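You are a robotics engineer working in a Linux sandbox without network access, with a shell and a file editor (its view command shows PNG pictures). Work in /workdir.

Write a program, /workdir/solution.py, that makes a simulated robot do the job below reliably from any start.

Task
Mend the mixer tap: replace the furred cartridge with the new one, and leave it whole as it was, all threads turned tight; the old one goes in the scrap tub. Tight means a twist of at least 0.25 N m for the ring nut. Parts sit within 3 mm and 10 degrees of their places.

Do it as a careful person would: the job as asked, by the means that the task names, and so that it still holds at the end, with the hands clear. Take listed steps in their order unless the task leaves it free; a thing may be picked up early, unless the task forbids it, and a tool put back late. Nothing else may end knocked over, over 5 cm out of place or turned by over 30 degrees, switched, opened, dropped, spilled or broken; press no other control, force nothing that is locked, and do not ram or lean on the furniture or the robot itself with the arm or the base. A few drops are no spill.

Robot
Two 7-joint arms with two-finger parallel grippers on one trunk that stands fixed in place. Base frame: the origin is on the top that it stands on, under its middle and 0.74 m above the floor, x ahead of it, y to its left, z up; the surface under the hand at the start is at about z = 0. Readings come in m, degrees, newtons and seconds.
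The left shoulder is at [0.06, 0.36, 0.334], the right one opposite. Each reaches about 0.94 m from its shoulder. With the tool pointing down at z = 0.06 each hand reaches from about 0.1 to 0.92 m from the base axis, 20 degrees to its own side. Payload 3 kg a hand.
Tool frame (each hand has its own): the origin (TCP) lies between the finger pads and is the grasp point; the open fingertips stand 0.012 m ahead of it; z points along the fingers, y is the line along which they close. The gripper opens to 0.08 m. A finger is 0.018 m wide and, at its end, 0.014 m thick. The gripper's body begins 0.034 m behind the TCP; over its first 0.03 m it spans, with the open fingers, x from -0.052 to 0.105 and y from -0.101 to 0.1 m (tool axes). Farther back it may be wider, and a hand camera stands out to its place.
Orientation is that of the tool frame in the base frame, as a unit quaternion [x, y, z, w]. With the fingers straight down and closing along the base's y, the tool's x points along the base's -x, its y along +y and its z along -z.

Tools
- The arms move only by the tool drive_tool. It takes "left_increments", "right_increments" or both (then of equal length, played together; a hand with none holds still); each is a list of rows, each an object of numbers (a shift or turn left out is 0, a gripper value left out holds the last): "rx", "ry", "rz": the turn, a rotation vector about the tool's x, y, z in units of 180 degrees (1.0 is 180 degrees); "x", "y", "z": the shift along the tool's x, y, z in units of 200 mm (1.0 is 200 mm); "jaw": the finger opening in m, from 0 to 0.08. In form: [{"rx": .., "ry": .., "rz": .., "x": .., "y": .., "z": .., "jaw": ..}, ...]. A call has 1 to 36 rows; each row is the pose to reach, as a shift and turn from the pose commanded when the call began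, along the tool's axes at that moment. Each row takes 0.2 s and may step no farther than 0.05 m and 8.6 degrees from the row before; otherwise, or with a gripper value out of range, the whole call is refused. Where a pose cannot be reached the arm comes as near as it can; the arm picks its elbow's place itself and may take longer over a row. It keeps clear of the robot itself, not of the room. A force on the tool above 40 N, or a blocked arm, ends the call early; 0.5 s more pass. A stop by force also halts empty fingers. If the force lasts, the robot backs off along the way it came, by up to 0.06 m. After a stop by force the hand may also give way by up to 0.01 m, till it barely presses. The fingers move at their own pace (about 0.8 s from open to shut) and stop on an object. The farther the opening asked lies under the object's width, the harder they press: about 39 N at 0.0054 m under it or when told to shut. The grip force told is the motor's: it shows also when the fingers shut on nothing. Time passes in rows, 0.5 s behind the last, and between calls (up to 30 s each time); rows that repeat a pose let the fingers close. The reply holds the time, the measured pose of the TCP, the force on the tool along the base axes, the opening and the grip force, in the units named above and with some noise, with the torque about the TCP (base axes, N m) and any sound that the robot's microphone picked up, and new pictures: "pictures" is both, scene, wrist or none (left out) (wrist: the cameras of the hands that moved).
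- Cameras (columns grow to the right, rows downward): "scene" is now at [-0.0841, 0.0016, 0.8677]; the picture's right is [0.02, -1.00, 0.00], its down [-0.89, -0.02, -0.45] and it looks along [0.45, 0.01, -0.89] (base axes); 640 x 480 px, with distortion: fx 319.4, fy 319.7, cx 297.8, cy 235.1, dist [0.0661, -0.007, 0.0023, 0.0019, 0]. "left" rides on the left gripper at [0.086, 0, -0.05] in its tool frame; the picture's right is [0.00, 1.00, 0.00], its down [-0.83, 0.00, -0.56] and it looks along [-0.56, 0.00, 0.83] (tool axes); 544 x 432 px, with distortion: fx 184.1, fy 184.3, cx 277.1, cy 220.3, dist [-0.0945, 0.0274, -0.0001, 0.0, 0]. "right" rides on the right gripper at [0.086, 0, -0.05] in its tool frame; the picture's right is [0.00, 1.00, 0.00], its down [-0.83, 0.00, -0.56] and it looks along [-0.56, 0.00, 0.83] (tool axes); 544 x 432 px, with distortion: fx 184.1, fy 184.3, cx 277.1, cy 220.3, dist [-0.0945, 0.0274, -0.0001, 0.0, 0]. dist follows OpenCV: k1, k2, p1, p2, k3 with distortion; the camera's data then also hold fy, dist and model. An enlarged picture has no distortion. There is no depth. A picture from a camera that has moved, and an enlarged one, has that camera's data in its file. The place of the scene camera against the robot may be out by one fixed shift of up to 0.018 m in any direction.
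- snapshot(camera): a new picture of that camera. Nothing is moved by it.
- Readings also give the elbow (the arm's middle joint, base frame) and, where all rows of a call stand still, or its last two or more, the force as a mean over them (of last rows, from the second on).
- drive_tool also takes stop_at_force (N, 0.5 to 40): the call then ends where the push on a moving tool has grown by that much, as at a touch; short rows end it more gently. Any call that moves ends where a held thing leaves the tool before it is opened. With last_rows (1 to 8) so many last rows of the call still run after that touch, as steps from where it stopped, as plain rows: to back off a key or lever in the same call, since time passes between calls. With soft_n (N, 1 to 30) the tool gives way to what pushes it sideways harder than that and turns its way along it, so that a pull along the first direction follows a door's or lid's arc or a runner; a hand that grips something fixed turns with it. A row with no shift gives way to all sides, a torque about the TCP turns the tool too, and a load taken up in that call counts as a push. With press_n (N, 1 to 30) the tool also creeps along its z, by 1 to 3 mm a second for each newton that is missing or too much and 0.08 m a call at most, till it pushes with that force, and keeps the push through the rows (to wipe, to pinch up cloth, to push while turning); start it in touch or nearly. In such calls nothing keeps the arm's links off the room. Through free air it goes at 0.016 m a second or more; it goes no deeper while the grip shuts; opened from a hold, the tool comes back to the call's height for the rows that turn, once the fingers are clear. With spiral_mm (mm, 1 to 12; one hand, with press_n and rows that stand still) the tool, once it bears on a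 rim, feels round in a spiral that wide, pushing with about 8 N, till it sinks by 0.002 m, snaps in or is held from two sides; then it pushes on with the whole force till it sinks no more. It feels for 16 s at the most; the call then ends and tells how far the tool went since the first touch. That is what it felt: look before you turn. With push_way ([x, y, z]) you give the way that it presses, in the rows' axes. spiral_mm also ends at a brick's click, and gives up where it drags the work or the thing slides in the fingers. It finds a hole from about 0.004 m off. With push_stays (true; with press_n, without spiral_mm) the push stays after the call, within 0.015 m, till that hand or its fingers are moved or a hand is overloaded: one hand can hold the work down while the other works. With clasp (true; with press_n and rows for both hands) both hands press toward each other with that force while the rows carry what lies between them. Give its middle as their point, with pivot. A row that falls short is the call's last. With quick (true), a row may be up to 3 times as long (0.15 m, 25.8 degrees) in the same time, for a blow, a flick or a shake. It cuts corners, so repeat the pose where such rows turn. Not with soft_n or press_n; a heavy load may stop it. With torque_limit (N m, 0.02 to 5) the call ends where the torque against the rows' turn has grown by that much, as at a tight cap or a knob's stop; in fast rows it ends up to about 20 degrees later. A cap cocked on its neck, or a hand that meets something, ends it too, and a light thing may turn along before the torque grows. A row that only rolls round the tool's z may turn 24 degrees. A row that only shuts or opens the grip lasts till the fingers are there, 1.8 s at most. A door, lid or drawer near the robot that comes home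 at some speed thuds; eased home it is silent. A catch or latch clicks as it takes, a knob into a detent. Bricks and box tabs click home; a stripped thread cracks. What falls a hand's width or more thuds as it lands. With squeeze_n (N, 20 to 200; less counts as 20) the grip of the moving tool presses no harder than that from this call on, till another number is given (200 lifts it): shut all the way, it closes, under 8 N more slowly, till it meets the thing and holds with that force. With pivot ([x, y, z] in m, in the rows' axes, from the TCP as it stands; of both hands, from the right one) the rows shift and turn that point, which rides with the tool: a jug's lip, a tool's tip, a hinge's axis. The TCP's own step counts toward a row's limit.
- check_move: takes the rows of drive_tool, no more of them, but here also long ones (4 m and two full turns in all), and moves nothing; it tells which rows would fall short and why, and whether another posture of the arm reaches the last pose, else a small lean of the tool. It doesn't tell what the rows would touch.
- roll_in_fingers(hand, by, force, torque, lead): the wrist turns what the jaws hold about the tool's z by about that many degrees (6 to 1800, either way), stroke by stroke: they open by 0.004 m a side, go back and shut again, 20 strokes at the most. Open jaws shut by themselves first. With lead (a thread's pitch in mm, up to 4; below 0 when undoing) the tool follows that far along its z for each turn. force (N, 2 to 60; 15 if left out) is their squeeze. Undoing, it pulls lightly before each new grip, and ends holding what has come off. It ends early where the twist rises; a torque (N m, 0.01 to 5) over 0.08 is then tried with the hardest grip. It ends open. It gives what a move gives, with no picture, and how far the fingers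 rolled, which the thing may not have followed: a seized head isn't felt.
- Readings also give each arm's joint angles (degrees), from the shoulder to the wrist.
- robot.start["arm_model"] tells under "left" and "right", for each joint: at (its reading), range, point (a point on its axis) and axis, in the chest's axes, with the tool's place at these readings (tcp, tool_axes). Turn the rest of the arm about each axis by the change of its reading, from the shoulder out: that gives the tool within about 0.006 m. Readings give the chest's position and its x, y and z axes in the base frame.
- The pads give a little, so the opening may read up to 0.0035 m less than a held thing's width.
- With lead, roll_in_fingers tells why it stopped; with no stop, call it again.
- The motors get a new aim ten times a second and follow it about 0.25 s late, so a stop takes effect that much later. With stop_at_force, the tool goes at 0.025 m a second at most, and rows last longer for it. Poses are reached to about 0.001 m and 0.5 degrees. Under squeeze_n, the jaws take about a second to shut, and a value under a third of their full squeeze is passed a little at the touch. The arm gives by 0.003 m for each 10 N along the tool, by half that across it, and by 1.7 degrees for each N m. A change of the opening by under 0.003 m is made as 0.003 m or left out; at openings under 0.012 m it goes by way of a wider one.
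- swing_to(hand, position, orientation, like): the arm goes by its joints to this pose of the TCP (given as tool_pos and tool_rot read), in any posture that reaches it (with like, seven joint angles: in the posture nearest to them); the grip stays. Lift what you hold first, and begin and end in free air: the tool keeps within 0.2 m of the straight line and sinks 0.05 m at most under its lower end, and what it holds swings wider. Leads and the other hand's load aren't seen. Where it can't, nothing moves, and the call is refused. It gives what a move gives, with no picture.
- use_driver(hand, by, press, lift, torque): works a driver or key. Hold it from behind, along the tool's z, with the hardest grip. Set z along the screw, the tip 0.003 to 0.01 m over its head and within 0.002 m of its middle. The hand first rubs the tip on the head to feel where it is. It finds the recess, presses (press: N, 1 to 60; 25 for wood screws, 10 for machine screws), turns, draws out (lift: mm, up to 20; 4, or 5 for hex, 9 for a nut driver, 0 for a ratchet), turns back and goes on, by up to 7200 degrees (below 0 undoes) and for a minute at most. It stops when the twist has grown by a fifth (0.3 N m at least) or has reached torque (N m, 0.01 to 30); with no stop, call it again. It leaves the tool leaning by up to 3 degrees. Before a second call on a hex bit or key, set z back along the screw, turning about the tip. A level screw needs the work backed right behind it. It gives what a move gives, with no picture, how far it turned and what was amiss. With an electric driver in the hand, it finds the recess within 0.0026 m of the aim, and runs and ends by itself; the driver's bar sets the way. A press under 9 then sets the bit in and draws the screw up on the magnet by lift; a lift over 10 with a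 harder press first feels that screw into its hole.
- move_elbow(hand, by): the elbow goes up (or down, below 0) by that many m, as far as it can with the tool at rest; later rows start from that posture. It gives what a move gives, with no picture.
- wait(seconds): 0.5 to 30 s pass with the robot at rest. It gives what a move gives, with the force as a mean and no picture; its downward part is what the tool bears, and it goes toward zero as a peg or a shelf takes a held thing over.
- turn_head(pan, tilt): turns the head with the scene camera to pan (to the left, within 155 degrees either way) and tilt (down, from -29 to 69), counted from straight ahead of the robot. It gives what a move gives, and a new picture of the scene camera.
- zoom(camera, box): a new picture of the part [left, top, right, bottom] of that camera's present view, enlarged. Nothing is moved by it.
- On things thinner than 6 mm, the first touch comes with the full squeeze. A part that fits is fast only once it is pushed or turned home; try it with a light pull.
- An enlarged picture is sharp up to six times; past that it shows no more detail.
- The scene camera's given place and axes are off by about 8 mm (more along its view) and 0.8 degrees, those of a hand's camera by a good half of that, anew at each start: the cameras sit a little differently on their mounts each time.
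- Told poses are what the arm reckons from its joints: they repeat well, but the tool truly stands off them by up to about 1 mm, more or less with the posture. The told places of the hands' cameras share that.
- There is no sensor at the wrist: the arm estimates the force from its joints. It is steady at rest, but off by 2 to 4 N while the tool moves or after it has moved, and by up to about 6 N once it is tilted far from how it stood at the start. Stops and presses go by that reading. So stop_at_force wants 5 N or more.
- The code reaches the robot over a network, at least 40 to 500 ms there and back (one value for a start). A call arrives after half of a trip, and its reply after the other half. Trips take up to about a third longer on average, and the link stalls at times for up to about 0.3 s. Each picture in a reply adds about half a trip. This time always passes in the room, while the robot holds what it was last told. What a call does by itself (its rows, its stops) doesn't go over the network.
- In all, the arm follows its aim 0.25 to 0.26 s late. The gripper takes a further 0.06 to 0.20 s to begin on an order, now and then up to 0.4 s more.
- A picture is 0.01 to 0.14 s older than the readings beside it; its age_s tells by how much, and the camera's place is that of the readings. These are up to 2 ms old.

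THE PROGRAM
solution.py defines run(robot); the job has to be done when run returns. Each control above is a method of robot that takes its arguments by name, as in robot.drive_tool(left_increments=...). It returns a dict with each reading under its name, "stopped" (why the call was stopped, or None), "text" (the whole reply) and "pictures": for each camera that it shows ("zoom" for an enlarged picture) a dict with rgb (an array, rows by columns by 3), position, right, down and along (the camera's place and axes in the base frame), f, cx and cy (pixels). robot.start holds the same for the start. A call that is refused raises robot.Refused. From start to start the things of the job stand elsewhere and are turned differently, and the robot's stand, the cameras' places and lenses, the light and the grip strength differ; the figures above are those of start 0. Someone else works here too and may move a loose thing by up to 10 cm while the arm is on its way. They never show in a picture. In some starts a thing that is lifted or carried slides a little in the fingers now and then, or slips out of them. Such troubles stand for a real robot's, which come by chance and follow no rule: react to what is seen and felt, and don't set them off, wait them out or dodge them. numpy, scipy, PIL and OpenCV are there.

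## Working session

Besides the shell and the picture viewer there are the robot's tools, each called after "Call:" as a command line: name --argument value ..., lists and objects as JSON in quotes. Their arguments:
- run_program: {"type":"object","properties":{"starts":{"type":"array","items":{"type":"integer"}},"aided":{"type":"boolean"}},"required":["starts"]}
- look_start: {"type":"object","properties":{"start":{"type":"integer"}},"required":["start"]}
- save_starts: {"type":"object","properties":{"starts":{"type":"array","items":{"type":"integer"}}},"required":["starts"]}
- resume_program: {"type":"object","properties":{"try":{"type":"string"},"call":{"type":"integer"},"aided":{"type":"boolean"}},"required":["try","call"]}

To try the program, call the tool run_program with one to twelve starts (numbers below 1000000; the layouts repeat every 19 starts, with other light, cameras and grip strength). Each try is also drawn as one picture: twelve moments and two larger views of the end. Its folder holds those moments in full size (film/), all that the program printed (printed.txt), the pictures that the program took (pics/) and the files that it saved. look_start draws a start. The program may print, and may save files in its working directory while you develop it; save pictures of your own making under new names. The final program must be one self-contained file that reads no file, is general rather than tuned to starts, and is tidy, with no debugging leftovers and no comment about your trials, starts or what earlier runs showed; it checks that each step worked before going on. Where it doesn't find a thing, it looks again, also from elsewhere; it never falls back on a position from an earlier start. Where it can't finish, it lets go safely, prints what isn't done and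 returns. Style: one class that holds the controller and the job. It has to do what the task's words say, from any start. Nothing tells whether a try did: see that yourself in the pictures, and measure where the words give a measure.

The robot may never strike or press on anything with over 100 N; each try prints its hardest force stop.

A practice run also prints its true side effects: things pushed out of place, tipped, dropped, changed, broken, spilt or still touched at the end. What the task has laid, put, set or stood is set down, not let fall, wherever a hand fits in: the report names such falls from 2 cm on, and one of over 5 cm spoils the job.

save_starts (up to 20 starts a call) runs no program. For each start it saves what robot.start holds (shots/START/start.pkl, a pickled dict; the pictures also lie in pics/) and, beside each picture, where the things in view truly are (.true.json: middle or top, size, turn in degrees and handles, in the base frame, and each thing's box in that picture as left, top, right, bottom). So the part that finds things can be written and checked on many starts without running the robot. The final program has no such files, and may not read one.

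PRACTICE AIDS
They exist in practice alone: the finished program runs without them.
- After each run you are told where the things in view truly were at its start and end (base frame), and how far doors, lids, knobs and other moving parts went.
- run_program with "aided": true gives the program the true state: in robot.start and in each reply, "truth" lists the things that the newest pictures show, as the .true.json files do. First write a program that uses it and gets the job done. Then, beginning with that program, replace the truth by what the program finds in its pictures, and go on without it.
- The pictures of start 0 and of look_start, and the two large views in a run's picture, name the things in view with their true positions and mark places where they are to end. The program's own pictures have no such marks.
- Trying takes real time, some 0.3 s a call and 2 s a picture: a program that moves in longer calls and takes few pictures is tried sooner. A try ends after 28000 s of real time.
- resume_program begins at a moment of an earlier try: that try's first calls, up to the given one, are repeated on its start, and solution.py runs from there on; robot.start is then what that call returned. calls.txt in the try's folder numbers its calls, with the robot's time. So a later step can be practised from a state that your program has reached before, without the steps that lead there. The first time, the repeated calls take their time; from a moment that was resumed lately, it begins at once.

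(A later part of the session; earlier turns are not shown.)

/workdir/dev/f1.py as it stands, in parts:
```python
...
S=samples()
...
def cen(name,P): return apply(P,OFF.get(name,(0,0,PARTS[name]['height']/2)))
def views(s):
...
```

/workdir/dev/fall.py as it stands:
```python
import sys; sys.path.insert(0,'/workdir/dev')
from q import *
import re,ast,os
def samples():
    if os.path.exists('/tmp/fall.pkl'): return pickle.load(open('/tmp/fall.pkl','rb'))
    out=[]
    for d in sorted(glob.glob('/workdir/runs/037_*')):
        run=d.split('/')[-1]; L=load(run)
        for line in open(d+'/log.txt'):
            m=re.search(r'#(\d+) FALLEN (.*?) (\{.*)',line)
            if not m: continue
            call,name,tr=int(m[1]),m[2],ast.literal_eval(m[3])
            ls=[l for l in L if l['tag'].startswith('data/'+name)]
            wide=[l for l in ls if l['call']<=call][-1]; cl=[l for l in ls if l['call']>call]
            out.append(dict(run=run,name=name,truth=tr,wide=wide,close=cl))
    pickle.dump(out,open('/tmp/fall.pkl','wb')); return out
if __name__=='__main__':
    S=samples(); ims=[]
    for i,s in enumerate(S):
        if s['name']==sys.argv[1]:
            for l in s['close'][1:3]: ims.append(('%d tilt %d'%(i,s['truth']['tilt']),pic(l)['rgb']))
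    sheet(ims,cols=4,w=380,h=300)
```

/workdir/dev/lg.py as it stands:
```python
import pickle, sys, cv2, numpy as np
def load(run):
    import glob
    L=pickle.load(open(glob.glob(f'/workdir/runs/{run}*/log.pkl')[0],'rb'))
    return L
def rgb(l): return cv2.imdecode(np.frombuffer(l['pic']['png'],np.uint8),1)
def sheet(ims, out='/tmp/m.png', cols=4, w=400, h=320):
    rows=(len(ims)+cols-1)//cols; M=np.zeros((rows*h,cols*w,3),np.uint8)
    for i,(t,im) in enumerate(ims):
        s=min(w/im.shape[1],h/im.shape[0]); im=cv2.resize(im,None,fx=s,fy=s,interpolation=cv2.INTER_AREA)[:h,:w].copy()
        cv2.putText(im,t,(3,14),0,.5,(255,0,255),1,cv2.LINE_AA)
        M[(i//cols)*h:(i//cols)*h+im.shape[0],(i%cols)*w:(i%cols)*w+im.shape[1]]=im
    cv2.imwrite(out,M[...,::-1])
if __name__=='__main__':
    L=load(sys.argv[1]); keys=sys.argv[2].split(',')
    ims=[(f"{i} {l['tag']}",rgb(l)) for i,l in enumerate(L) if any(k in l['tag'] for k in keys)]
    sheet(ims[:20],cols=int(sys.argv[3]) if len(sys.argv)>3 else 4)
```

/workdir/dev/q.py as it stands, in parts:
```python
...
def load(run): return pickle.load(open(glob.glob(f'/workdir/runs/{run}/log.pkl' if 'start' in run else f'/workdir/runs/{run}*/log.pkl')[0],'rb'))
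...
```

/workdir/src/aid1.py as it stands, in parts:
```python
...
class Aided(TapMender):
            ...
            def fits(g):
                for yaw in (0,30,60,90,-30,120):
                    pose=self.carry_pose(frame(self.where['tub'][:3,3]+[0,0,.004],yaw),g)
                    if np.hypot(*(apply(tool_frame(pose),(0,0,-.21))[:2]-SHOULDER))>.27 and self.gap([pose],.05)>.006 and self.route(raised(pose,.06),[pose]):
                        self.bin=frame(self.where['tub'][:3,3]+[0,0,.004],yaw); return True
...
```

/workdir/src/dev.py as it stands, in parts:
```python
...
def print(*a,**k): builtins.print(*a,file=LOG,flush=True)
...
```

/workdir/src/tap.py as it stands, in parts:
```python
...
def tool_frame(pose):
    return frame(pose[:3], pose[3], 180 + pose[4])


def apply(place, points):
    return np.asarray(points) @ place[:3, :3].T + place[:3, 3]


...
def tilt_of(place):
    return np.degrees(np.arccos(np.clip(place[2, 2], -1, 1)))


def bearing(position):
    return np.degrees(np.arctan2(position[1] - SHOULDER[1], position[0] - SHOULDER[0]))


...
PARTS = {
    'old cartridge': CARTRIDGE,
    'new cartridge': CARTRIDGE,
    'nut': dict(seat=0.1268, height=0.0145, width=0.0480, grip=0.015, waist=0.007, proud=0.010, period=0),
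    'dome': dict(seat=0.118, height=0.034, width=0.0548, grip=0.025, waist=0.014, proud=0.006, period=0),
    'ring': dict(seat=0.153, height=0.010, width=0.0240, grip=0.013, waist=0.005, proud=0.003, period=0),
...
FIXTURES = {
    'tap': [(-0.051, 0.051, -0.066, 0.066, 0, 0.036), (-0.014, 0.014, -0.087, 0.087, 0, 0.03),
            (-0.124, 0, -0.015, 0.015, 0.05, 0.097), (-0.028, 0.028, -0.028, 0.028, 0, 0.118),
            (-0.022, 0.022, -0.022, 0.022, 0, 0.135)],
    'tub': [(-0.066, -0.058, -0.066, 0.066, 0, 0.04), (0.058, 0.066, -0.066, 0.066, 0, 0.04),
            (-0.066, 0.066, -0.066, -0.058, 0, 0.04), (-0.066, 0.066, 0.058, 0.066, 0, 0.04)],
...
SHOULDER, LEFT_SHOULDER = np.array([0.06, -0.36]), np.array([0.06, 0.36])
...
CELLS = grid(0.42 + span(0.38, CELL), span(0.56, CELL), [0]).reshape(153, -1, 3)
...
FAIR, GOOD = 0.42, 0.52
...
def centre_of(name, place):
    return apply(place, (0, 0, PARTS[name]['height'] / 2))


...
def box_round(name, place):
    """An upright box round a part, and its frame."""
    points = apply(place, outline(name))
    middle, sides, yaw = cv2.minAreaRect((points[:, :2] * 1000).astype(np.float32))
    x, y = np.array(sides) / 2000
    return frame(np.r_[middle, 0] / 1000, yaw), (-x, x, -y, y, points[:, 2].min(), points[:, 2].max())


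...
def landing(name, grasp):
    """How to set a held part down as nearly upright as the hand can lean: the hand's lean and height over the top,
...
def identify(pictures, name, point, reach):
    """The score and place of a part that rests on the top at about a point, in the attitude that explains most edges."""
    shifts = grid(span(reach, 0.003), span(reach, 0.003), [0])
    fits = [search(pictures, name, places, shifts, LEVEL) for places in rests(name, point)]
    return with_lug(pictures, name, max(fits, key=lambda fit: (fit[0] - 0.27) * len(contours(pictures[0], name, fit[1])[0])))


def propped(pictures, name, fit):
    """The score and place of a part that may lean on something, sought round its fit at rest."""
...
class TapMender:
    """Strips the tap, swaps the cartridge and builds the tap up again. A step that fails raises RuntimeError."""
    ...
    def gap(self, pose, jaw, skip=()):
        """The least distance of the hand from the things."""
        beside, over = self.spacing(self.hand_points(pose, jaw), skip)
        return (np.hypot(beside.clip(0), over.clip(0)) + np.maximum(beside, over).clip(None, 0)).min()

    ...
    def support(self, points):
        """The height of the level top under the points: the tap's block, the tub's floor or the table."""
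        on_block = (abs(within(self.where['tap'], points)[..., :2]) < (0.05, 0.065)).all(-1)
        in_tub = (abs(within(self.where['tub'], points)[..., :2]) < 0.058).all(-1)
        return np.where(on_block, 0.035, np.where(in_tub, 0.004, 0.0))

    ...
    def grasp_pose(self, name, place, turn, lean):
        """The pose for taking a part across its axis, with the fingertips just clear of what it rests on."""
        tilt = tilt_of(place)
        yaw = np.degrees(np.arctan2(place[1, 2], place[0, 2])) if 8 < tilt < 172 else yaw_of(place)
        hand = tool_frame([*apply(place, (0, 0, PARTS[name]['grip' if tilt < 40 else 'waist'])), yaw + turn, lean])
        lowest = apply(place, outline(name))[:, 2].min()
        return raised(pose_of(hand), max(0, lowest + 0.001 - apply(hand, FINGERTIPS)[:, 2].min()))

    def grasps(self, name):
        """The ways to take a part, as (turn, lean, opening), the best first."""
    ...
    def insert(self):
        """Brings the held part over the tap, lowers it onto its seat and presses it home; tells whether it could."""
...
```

View /tmp/m.png

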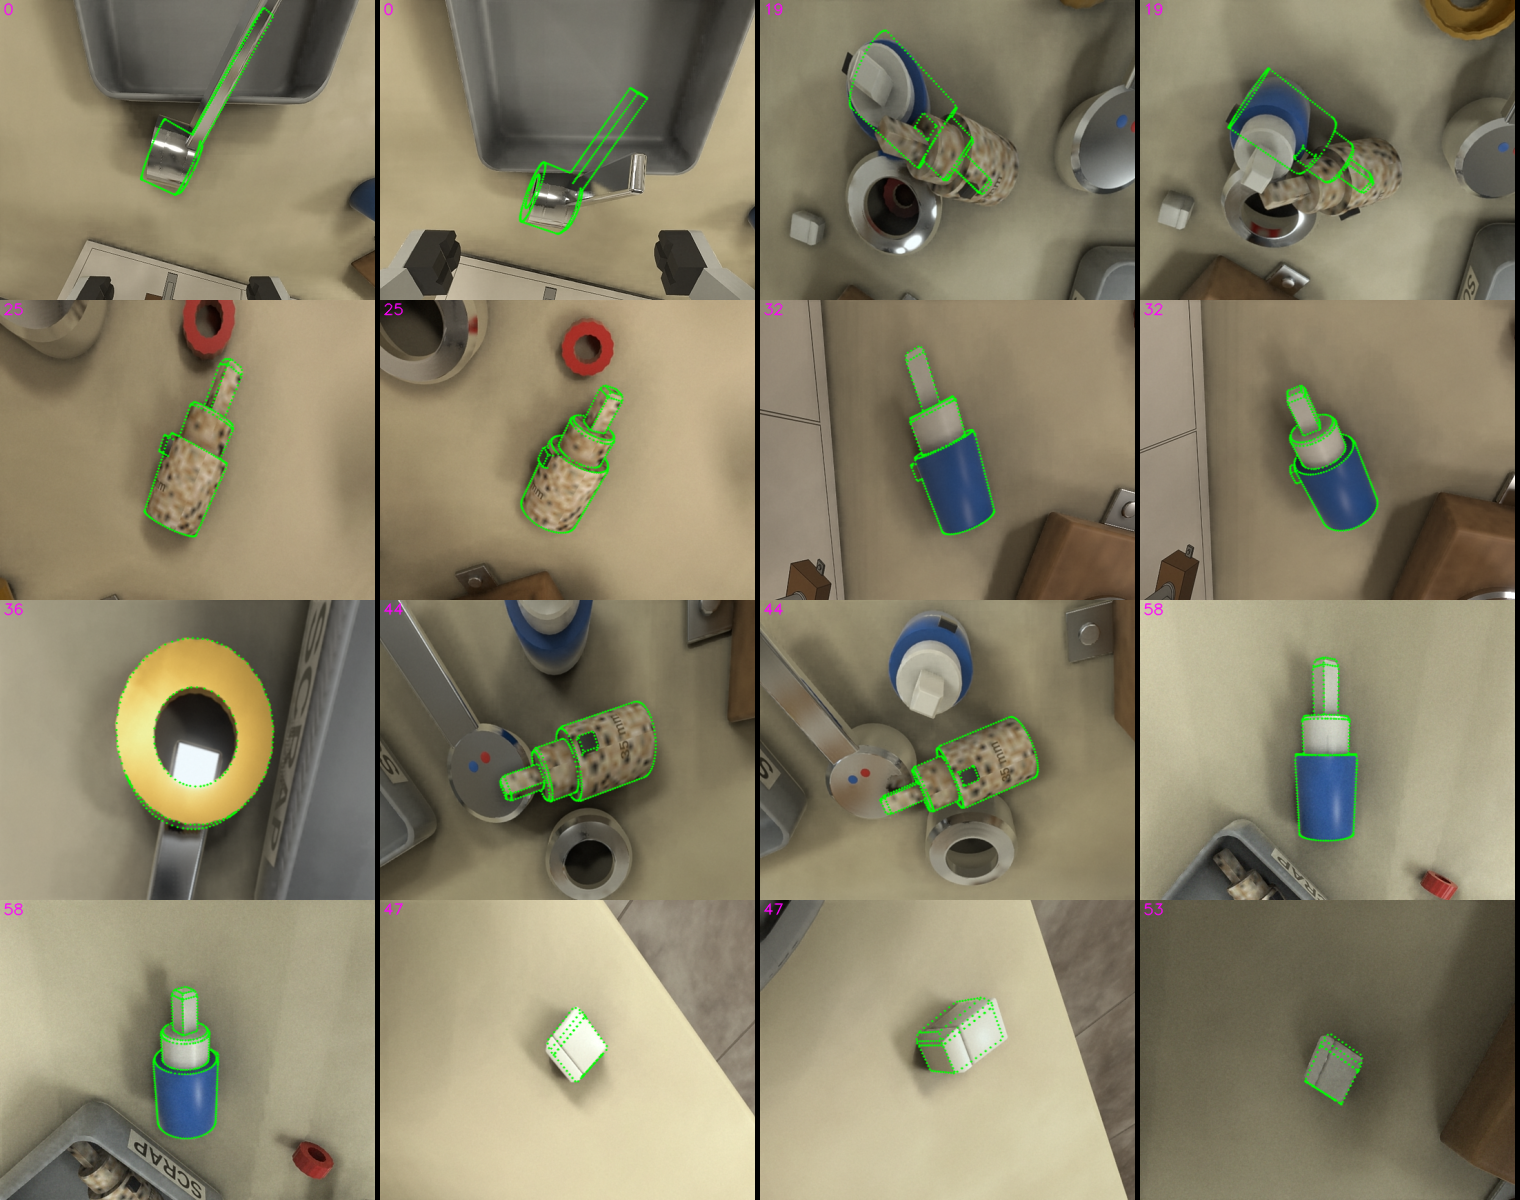

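```bash
cd /workdir && sed -i 's/fits = \[search(pictures, name, places, shifts, LEVEL) for places in rests(name, point)\]/fits = [search(pictures, name, places, shifts, LEVEL, 12) for places in rests(name, point)]/' src/tap.py && cat > dev/f5.py <<'EOF'
import sys,time; sys.path.insert(0,'/workdir/dev')
from f1 import *
out={}
for i,s in enumerate(S):
    name=s['name']; c=np.array(s['truth']['centre']); point=np.r_[c[:2],support(s['close'][0],c)]
    pictures=views(s)
    f=identify(pictures,name,point,.045 if name=='handle' else .018)
    if f[0]<.66: f=propped(pictures,name,f)
    ok=abs(tilt_of(f[1])-s['truth']['tilt'])<8 and np.linalg.norm(cen(name,f[1])-c)<.004
    print(i,name,len(pictures),s['truth']['tilt'],'q %.2f tilt %.0f'%(f[0],tilt_of(f[1])),'' if ok and f[0]>GOOD else 'BAD',flush=True)
    if ok: out[i]=f[1]
pickle.dump(out,open('/tmp/fits.pkl','wb'))
EOF
python dev/f5.py | awk '/BAD/ || $(NF-2)<0.62'
cat > dev/g1.py <<'EOF'
import sys,time; sys.path.insert(0,'/workdir/dev')
from f1 import *
F=pickle.load(open('/tmp/fits.pkl','rb'))
def mender(i):
    s=S[i]; l=s['close'][0]; name=s['name']
    m=TapMender.__new__(TapMender); m.held=None; m.on_tap=list(l['on_tap']); m.failed=[]
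    m.where={k:v for k,v in l['where'].items() if k in FIXTURES or k in m.on_tap or (k=='new cartridge')}; m.where[name]=F[i]
    return m,name
if __name__=='__main__':
  for i in F:
    m,name=mender(i); G=m.grasps(name); P=F[i]
    def d(g):
        pose=m.grasp_pose(name,P,*g[:2]); L=landing(name,np.linalg.inv(tool_frame(pose))@P)
        return 'turn %d lean %d op %.0f yaw %.0f gap %.0f land %.0f lack %d'%(g[0],g[1],g[2]*1000,pose[3]-bearing(pose),m.gap(pose,g[2],[name])*1000,L[0],L[2])
    print(i,name,'tilt %d'%tilt_of(P),centre_of(name,P).round(2),len(G),d(G[0]) if G else 'NONE')
EOF
python dev/g1.py | sort -k2,2 -s
```

```text
0 handle 2 91 q 0.36 tilt 88 BAD
9 adapter 2 0 q 0.61 tilt 0 
19 old cartridge 1 46 q 0.66 tilt 38 BAD
20 handle 2 90 q 0.55 tilt 90 
21 adapter 2 90 q 0.58 tilt 90 
1 adapter tilt 89 [0.28 0.09 0.01] 0 NONE
6 adapter tilt 90 [ 0.39 -0.16  0.01] 2 turn 0 lean 0 op 39 yaw 103 gap 3 land 0 lack 1
9 adapter tilt 0 [0.45 0.21 0.01] 2 turn 90 lean 30 op 39 yaw 101 gap 7 land 30 lack 0
16 adapter tilt 89 [0.45 0.02 0.01] 2 turn 180 lean 0 op 39 yaw -27 gap 0 land 0 lack 1
21 adapter tilt 90 [ 0.03 -0.04  0.01] 8 turn 180 lean 0 op 39 yaw 29 gap 130 land 0 lack 1
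28 adapter tilt 179 [ 0.28 -0.18  0.01] 10 turn -180 lean -30 op 39 yaw 144 gap 19 land 51 lack 1
40 adapter tilt 90 [ 0.14 -0.04  0.01] 24 turn 180 lean -30 op 39 yaw 110 gap 56 land 51 lack 0
47 adapter tilt 89 [-0.04  0.12  0.01] 12 turn 180 lean -30 op 39 yaw 74 gap 117 land 51 lack 0
53 adapter tilt 86 [0.46 0.16 0.01] 2 turn 0 lean 0 op 39 yaw -62 gap 3 land 3 lack 1
3 dome tilt 0 [ 0.46 -0.22  0.02] 126 turn 15 lean 0 op 79 yaw -5 gap 22 land 0 lack 0
11 dome tilt 0 [0.22 0.05 0.02] 20 turn 60 lean 0 op 79 yaw -9 gap 19 land 0 lack 0
18 dome tilt 0 [ 0.41 -0.04  0.02] 0 NONE
23 dome tilt 0 [ 0.24 -0.09  0.02] 104 turn 0 lean 0 op 79 yaw -57 gap 35 land 0 lack 0
35 dome tilt 90 [ 0.25 -0.05  0.03] 0 NONE
42 dome tilt 0 [0.43 0.   0.02] 20 turn 0 lean 30 op 79 yaw -44 gap 14 land 30 lack 0
49 dome tilt 89 [ 0.5  -0.    0.03] 6 turn 180 lean 15 op 79 yaw 112 gap 4 land 15 lack 1
55 dome tilt 180 [ 0.48 -0.01  0.02] 10 turn 15 lean -15 op 79 yaw -25 gap 5 land 63 lack 1
5 handle tilt 178 [ 0.6  -0.41  0.02] 22 turn -90 lean -15 op 70 yaw 130 gap 43 land 60 lack 1
8 handle tilt 89 [ 0.31 -0.12  0.03] 0 NONE
15 handle tilt 0 [ 0.35 -0.13  0.02] 0 NONE
20 handle tilt 89 [ 0.15 -0.22  0.02] 0 NONE
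27 handle tilt 0 [ 0.35 -0.07  0.02] 56 turn 0 lean 0 op 70 yaw -42 gap 18 land 0 lack 0
33 handle tilt 0 [ 0.44 -0.11  0.02] 28 turn 0 lean 0 op 70 yaw -8 gap 14 land 0 lack 0
39 handle tilt 0 [ 0.4  -0.05  0.02] 1 turn 0 lean 45 op 54 yaw -25 gap 0 land 45 lack 0
46 handle tilt 21 [0.26 0.05 0.02] 10 turn 180 lean 0 op 70 yaw 63 gap 25 land 22 lack 0
52 handle tilt 0 [0.28 0.03 0.02] 2 turn 160 lean 45 op 70 yaw 161 gap 4 land 45 lack 0
4 new cartridge tilt 0 [ 0.42 -0.04  0.04] 126 turn 0 lean 0 op 48 yaw -39 gap 50 land 0 lack 0
14 new cartridge tilt 0 [ 0.35 -0.01  0.04] 130 turn 0 lean 0 op 48 yaw -65 gap 27 land 0 lack 0
26 new cartridge tilt 0 [0.42 0.05 0.04] 122 turn 0 lean 0 op 48 yaw 39 gap 19 land 0 lack 0
32 new cartridge tilt 83 [0.48 0.02 0.02] 0 NONE
38 new cartridge tilt 0 [ 0.26 -0.1   0.04] 122 turn 0 lean 0 op 48 yaw -60 gap 10 land 0 lack 0
45 new cartridge tilt 0 [0.35 0.03 0.04] 60 turn 90 lean 0 op 48 yaw 18 gap 26 land 0 lack 0
58 new cartridge tilt 90 [ 0.3  -0.19  0.02] 2 turn 180 lean 15 op 48 yaw 32 gap 2 land 15 lack 1
12 nut tilt 0 [ 0.41 -0.23  0.01] 106 turn 0 lean 0 op 72 yaw -20 gap 17 land 0 lack 0
24 nut tilt 89 [0.38 0.02 0.02] 10 turn 180 lean 0 op 72 yaw 20 gap 18 land 0 lack 1
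30 nut tilt 180 [ 0.41 -0.1   0.01] 206 turn -15 lean -15 op 72 yaw -52 gap 28 land 60 lack 1
36 nut tilt 15 [ 0.35 -0.15  0.01] 0 NONE
43 nut tilt 180 [0.23 0.04 0.01] 102 turn 30 lean -15 op 72 yaw -37 gap 26 land 60 lack 1
50 nut tilt 0 [0.34 0.06 0.01] 102 turn 30 lean 0 op 72 yaw -26 gap 13 land 0 lack 0
56 nut tilt 0 [ 0.32 -0.02  0.01] 8 turn 75 lean 0 op 72 yaw 22 gap 8 land 0 lack 0
13 old cartridge tilt 0 [ 0.37 -0.28  0.04] 112 turn 0 lean 0 op 48 yaw -12 gap 52 land 0 lack 0
25 old cartridge tilt 89 [0.2  0.   0.02] 12 turn 0 lean 0 op 48 yaw 153 gap 15 land 0 lack 1
31 old cartridge tilt 89 [0.41 0.25 0.02] 16 turn 0 lean 0 op 48 yaw -10 gap 15 land 0 lack 1
37 old cartridge tilt 0 [0.37 0.01 0.04] 116 turn 60 lean 0 op 48 yaw 12 gap 22 land 0 lack 0
44 old cartridge tilt 70 [ 0.4  -0.    0.03] 0 NONE
51 old cartridge tilt 0 [0.38 0.02 0.04] 148 turn 0 lean 0 op 48 yaw -50 gap 40 land 0 lack 0
57 old cartridge tilt 90 [ 0.39 -0.14  0.02] 0 NONE
2 ring tilt 0 [0.23 0.05 0.  ] 30 turn -180 lean 45 op 48 yaw 112 gap 24 land 45 lack 0
7 ring tilt 89 [0.43 0.04 0.01] 0 NONE
10 ring tilt 90 [ 0.34 -0.05  0.01] 12 turn 0 lean 0 op 48 yaw 155 gap 7 land 0 lack 1
17 ring tilt 0 [ 0.41 -0.04  0.  ] 0 NONE
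22 ring tilt 0 [0.22 0.   0.  ] 106 turn 30 lean 0 op 48 yaw -36 gap 29 land 0 lack 0
29 ring tilt 180 [ 0.39 -0.06  0.01] 168 turn 45 lean -30 op 48 yaw 3 gap 27 land 51 lack 1
34 ring tilt 0 [0.35 0.03 0.  ] 12 turn 60 lean 0 op 48 yaw 6 gap 7 land 0 lack 0
41 ring tilt 180 [ 0.24 -0.02  0.01] 166 turn 0 lean -30 op 48 yaw -61 gap 43 land 51 lack 1
48 ring tilt 0 [ 0.53 -0.05  0.  ] 24 turn 165 lean 30 op 48 yaw 132 gap 11 land 30 lack 0
54 ring tilt 90 [ 0.26 -0.09  0.01] 4 turn 0 lean 0 op 48 yaw 169 gap 7 land 0 lack 1
```

```bash
cd /workdir && cat > dev/map.py <<'EOF'
import sys; sys.path.insert(0,'/workdir/dev')
from q import *
def plan(where,bare=None,lines=(),title=''):
    im=np.full((320,448,3),255,np.uint8); K=400
    def px(p): p=np.asarray(p); return np.int32(np.stack([224-p[...,1]*K,310-p[...,0]*K],-1))
    if bare is not None:
        for c in px(CELLS[:len(bare)][bare]): cv2.rectangle(im,tuple(c-1),tuple(c+1),(235,230,200),-1)
    for f,r in ((SHOULDER,.1),(LEFT_SHOULDER,.1),((0,0),.05)): cv2.circle(im,tuple(px(f)),int(r*K),(120,120,120),1)
    for r in (.3,.72): cv2.circle(im,tuple(px(SHOULDER)),int(r*K),(200,200,255),1)
    for n,P in where.items():
        col={'new cartridge':(0,0,255),'ring':(255,0,0),'nut':(200,150,0),'tap':(120,60,0)}.get(n,(60,60,60))
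        if n in PARTS and P[2,3]>.08: continue
        for Q,(x0,x1,y0,y1,_,_) in ([(P,b) for b in FIXTURES[n][:4 if n!='leaflet' else 1]] if n in FIXTURES else [box_round(n,P)]):
            cv2.polylines(im,[px(apply(Q,[(x0,y0,0),(x1,y0,0),(x1,y1,0),(x0,y1,0)]))],True,col,1)
    for w in lines: cv2.polylines(im,[px(w)],False,(0,170,0),1)
    return title,im
if __name__=='__main__':
    ims=[]
    for d in sorted(glob.glob('/workdir/runs/%s_*'%sys.argv[1])):
        st=pickle.load(open(d+'/states.pkl','rb')); s=[pickle.loads(x['state']) for x in st if x['step'][0]=='scrap']
        if s: ims.append(plan(s[0]['where'],s[0]['bare'],title=d[-8:]))
    sheet(ims,cols=3,w=448,h=320)
EOF
python dev/map.py 033
```

```text
(no output)
```

View /tmp/m.png

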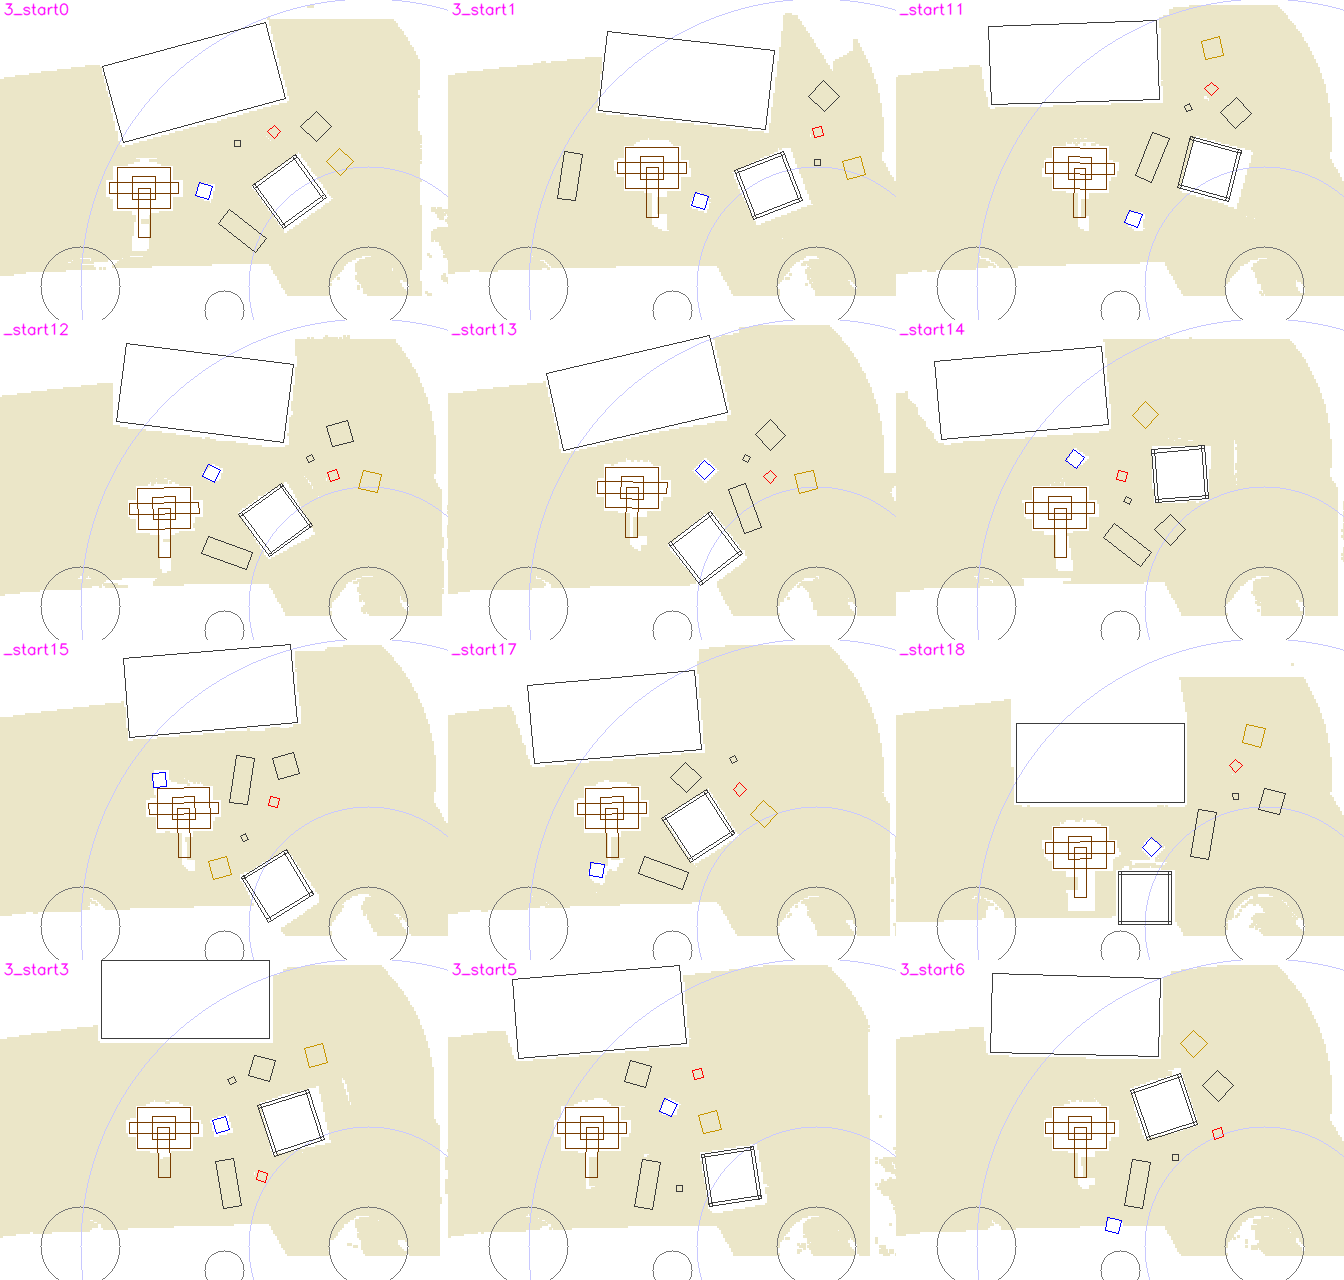

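```bash
cd /workdir && grep -a -h "blocked\|out of reach" runs/036_*/log.txt | cut -c1-260 | awk '{k=$3$4$5$6$7$8$9$10$11$12$13$14; if (c[k]++<2) print}' | head -20; for d in runs/036_*; do echo "== $d"; grep -a "DROPPED\|Could not\|time cap" $d/log.txt | cut -c1-170; done
```

```text
 578.7 #383       drive_tool the right wrist leant on something, up to 599 N | stopped in row 11 : the arm was blocked (hand on something outside); the commanded pose is now the measured one z 0.0528 F [-0.4, 2.2, 1.7] w 0.0238
Trying again: the arm was stopped on its way: stopped in row 11 (right hand): the arm was blocked (hand on something outside); the commanded pose is now the measured one.
 581.7 #386       drive_tool the right wrist leant on something, up to 51 N | stopped in row 5 : the arm was blocked (hand on something outside); the commanded pose is now the measured one z 0.0607 F [1.0, 1.6, 2.0] w 0.0238
Trying again: the arm was stopped on its way: stopped in row 5 (right hand): the arm was blocked (hand on something outside); the commanded pose is now the measured one.
 584.2 #389       drive_tool the right wrist leant on something, up to 54 N | stopped in row 5 : the arm was blocked (hand on something outside); the commanded pose is now the measured one z 0.062 F [-0.7, 0.8, 2.6] w 0.0238
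Trying again: the arm was stopped on its way: stopped in row 5 (right hand): the arm was blocked (hand on something outside); the commanded pose is now the measured one.
 585.9 #392       drive_tool the right wrist leant on something, up to 41 N | stopped in row 3 : the arm was blocked (hand on something outside); the commanded pose is now the measured one z 0.0617 F [-1.4, 1.6, 2.5] w 0.0238
Trying again: the arm was stopped on its way: stopped in row 3 (right hand): the arm was blocked (hand on something outside); the commanded pose is now the measured one.
 587.7 #395       drive_tool the right wrist leant on something, up to 34 N | stopped in row 3 : the arm was blocked (hand on something outside); the commanded pose is now the measured one z 0.0619 F [-0.9, 1.2, 2.6] w 0.0238
Trying again: the arm was stopped on its way: stopped in row 3 (right hand): the arm was blocked (hand on something outside); the commanded pose is now the measured one.
 589.4 #398       drive_tool the right wrist leant on something, up to 36 N | stopped in row 3 : the arm was blocked (hand on something outside); the commanded pose is now the measured one z 0.0624 F [-1.3, 0.6, 2.6] w 0.0238
 590.5 #399       drive_tool the right wrist leant on something, up to 59 N | stopped in row 3 : the arm was blocked (hand on something outside); the commanded pose is now the measured one z 0.061 F [-0.8, 0.4, 2.4] w 0.0238
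 591.5 #400       drive_tool the right wrist leant on something, up to 41 N | stopped in row 2 : the arm was blocked (hand on something outside); the commanded pose is now the measured one z 0.0609 F [-0.6, 0.2, 2.5] w 0.0238
Could not take off the ring: the arm was stopped on its way: stopped in row 3 (right hand): the arm was blocked (hand on something outside); the commanded pose is now the measured one. Not done: take off the ring, take off the dome, take off the nut, scrap the
 214.4 #197       drive_tool right hand out of reach, approached as far as the arm can: row 6 (row 6: joint 6 at its end (1 is at the shoulder); short by 0.005 m and 0.0 degrees) z 0.0337 F [0.0, -1.7, 3.6] w 0.0392
Trying again: the arm was stopped on its way: out of reach.
 226.9 #210       drive_tool right hand out of reach, approached as far as the arm can: row 7 (row 7: joint 6 at its end (1 is at the shoulder); short by 0.006 m and 0.0 degrees) z 0.0278 F [2.3, -0.5, 1.2] w 0.0384
Trying again: the arm was stopped on its way: out of reach.
Could not take off the adapter: the arm was stopped on its way: out of reach. Not done: take off the adapter, take off the ring, take off the dome, take off the nut, scrap the old cartridge, fit the new cartridge, fit the nut, fit the dome, fit the ring, fit t
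 520.2 #414       drive_tool the right wrist leant on something, up to 257 N | stopped in row 16 : the arm was blocked (hand on something outside); the commanded pose is now the measured one z 0.0772 F [-1.5, -0.1, -0.5] w 0.0545
== runs/036_start1
 103.8 #78   DROPPED ('handle', 'set_down') [ 0.3617  0.1389  0.1983  0.1299 -0.051 ]
Could not take off the handle: the handle is nowhere to be seen. Not done: take off the handle, take off the adapter, take off the ring, take off the dome, take off the n
== runs/036_start10
  87.3 #78   DROPPED ('handle', 'set_down') [ 0.3747  0.0351  0.2109 -0.2216 -0.0001]
 499.5 #312   DROPPED ('ring', 'set_down') [ 0.5407 -0.1256  0.0843 -0.0184 -0.1014]
Could not take off the ring: the arm was stopped on its way: stopped in row 3 (right hand): the arm was blocked (hand on something outside); the commanded pose is now the
== runs/036_start16
 103.3 #93   DROPPED ('adapter', 'set_down') [ 0.3175 -0.025   0.1008 49.5837  0.0943]
Could not take off the adapter: the arm was stopped on its way: out of reach. Not done: take off the adapter, take off the ring, take off the dome, take off the nut, scra
== runs/036_start2
 318.8 #228   DROPPED ('nut', 'set_down') [ 0.3294 -0.1106  0.06   22.4566 -0.    ]
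 354.0 #258   DROPPED ('old cartridge', 'set_down') [ 0.2028 -0.1346  0.1093 52.7952 15.2642]
 762.7 #546   DROPPED ('adapter', 'insert') [ 0.2699  0.0352  0.0856 46.5738 -0.0073]
Could not fit the adapter: the fingers cannot get at the adapter. Not done: fit the adapter, fit the handle, draw the hand clear.
== runs/036_start4
 154.0 #120   DROPPED ('adapter', 'set_down') [ 0.3626 -0.1393  0.0841 -0.4299  0.0946]
 416.1 #333   DROPPED ('dome', 'set_down') [ 0.3221 -0.0867  0.1523 -0.3635 -0.0604]
Could not take off the dome: the arm was stopped on its way: stopped in row 2 (right hand): the arm was blocked (hand on something outside); the commanded pose is now the
== runs/036_start7
 120.0 #96   DROPPED ('adapter', 'set_down') [ 0.415   0.0451  0.1412 30.6861  0.0012]
 709.9 #448   DROPPED ('dome', 'insert') [ 0.3874 -0.0056  0.0719  0.6783 -0.0527]
Could not fit the dome: the arm was stopped on its way: stopped in row 3 (right hand): the arm was blocked (hand on something outside); the commanded pose is now the meas
== runs/036_start8
  86.1 #76   DROPPED ('handle', 'set_down') [ 0.4276 -0.118   0.0878 -0.6292  0.1582]
 338.2 #230   DROPPED ('nut', 'set_down') [ 0.3548 -0.0702  0.106  93.8006 -0.    ]
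 373.9 #261   DROPPED ('old cartridge', 'set_down') [ 0.3053  0.0339  0.2049 18.9564 -0.0384]
Could not fit the nut: the nut does not go onto its seat. Not done: fit the nut, fit the dome, fit the ring, fit the adapter, fit the handle, draw the hand clear.
== runs/036_start9
 157.2 #96   DROPPED ('adapter', 'set_down') [ 0.3054  0.0505  0.2021 17.0036 -0.0344]
 210.2 #126   DROPPED ('ring', 'set_down') [ 0.2889  0.034   0.1653 10.9824 -0.0912]
Could not take off the ring: the ring is nowhere to be seen. Not done: take off the ring, take off the dome, take off the nut, scrap the old cartridge, fit the new cartri
```

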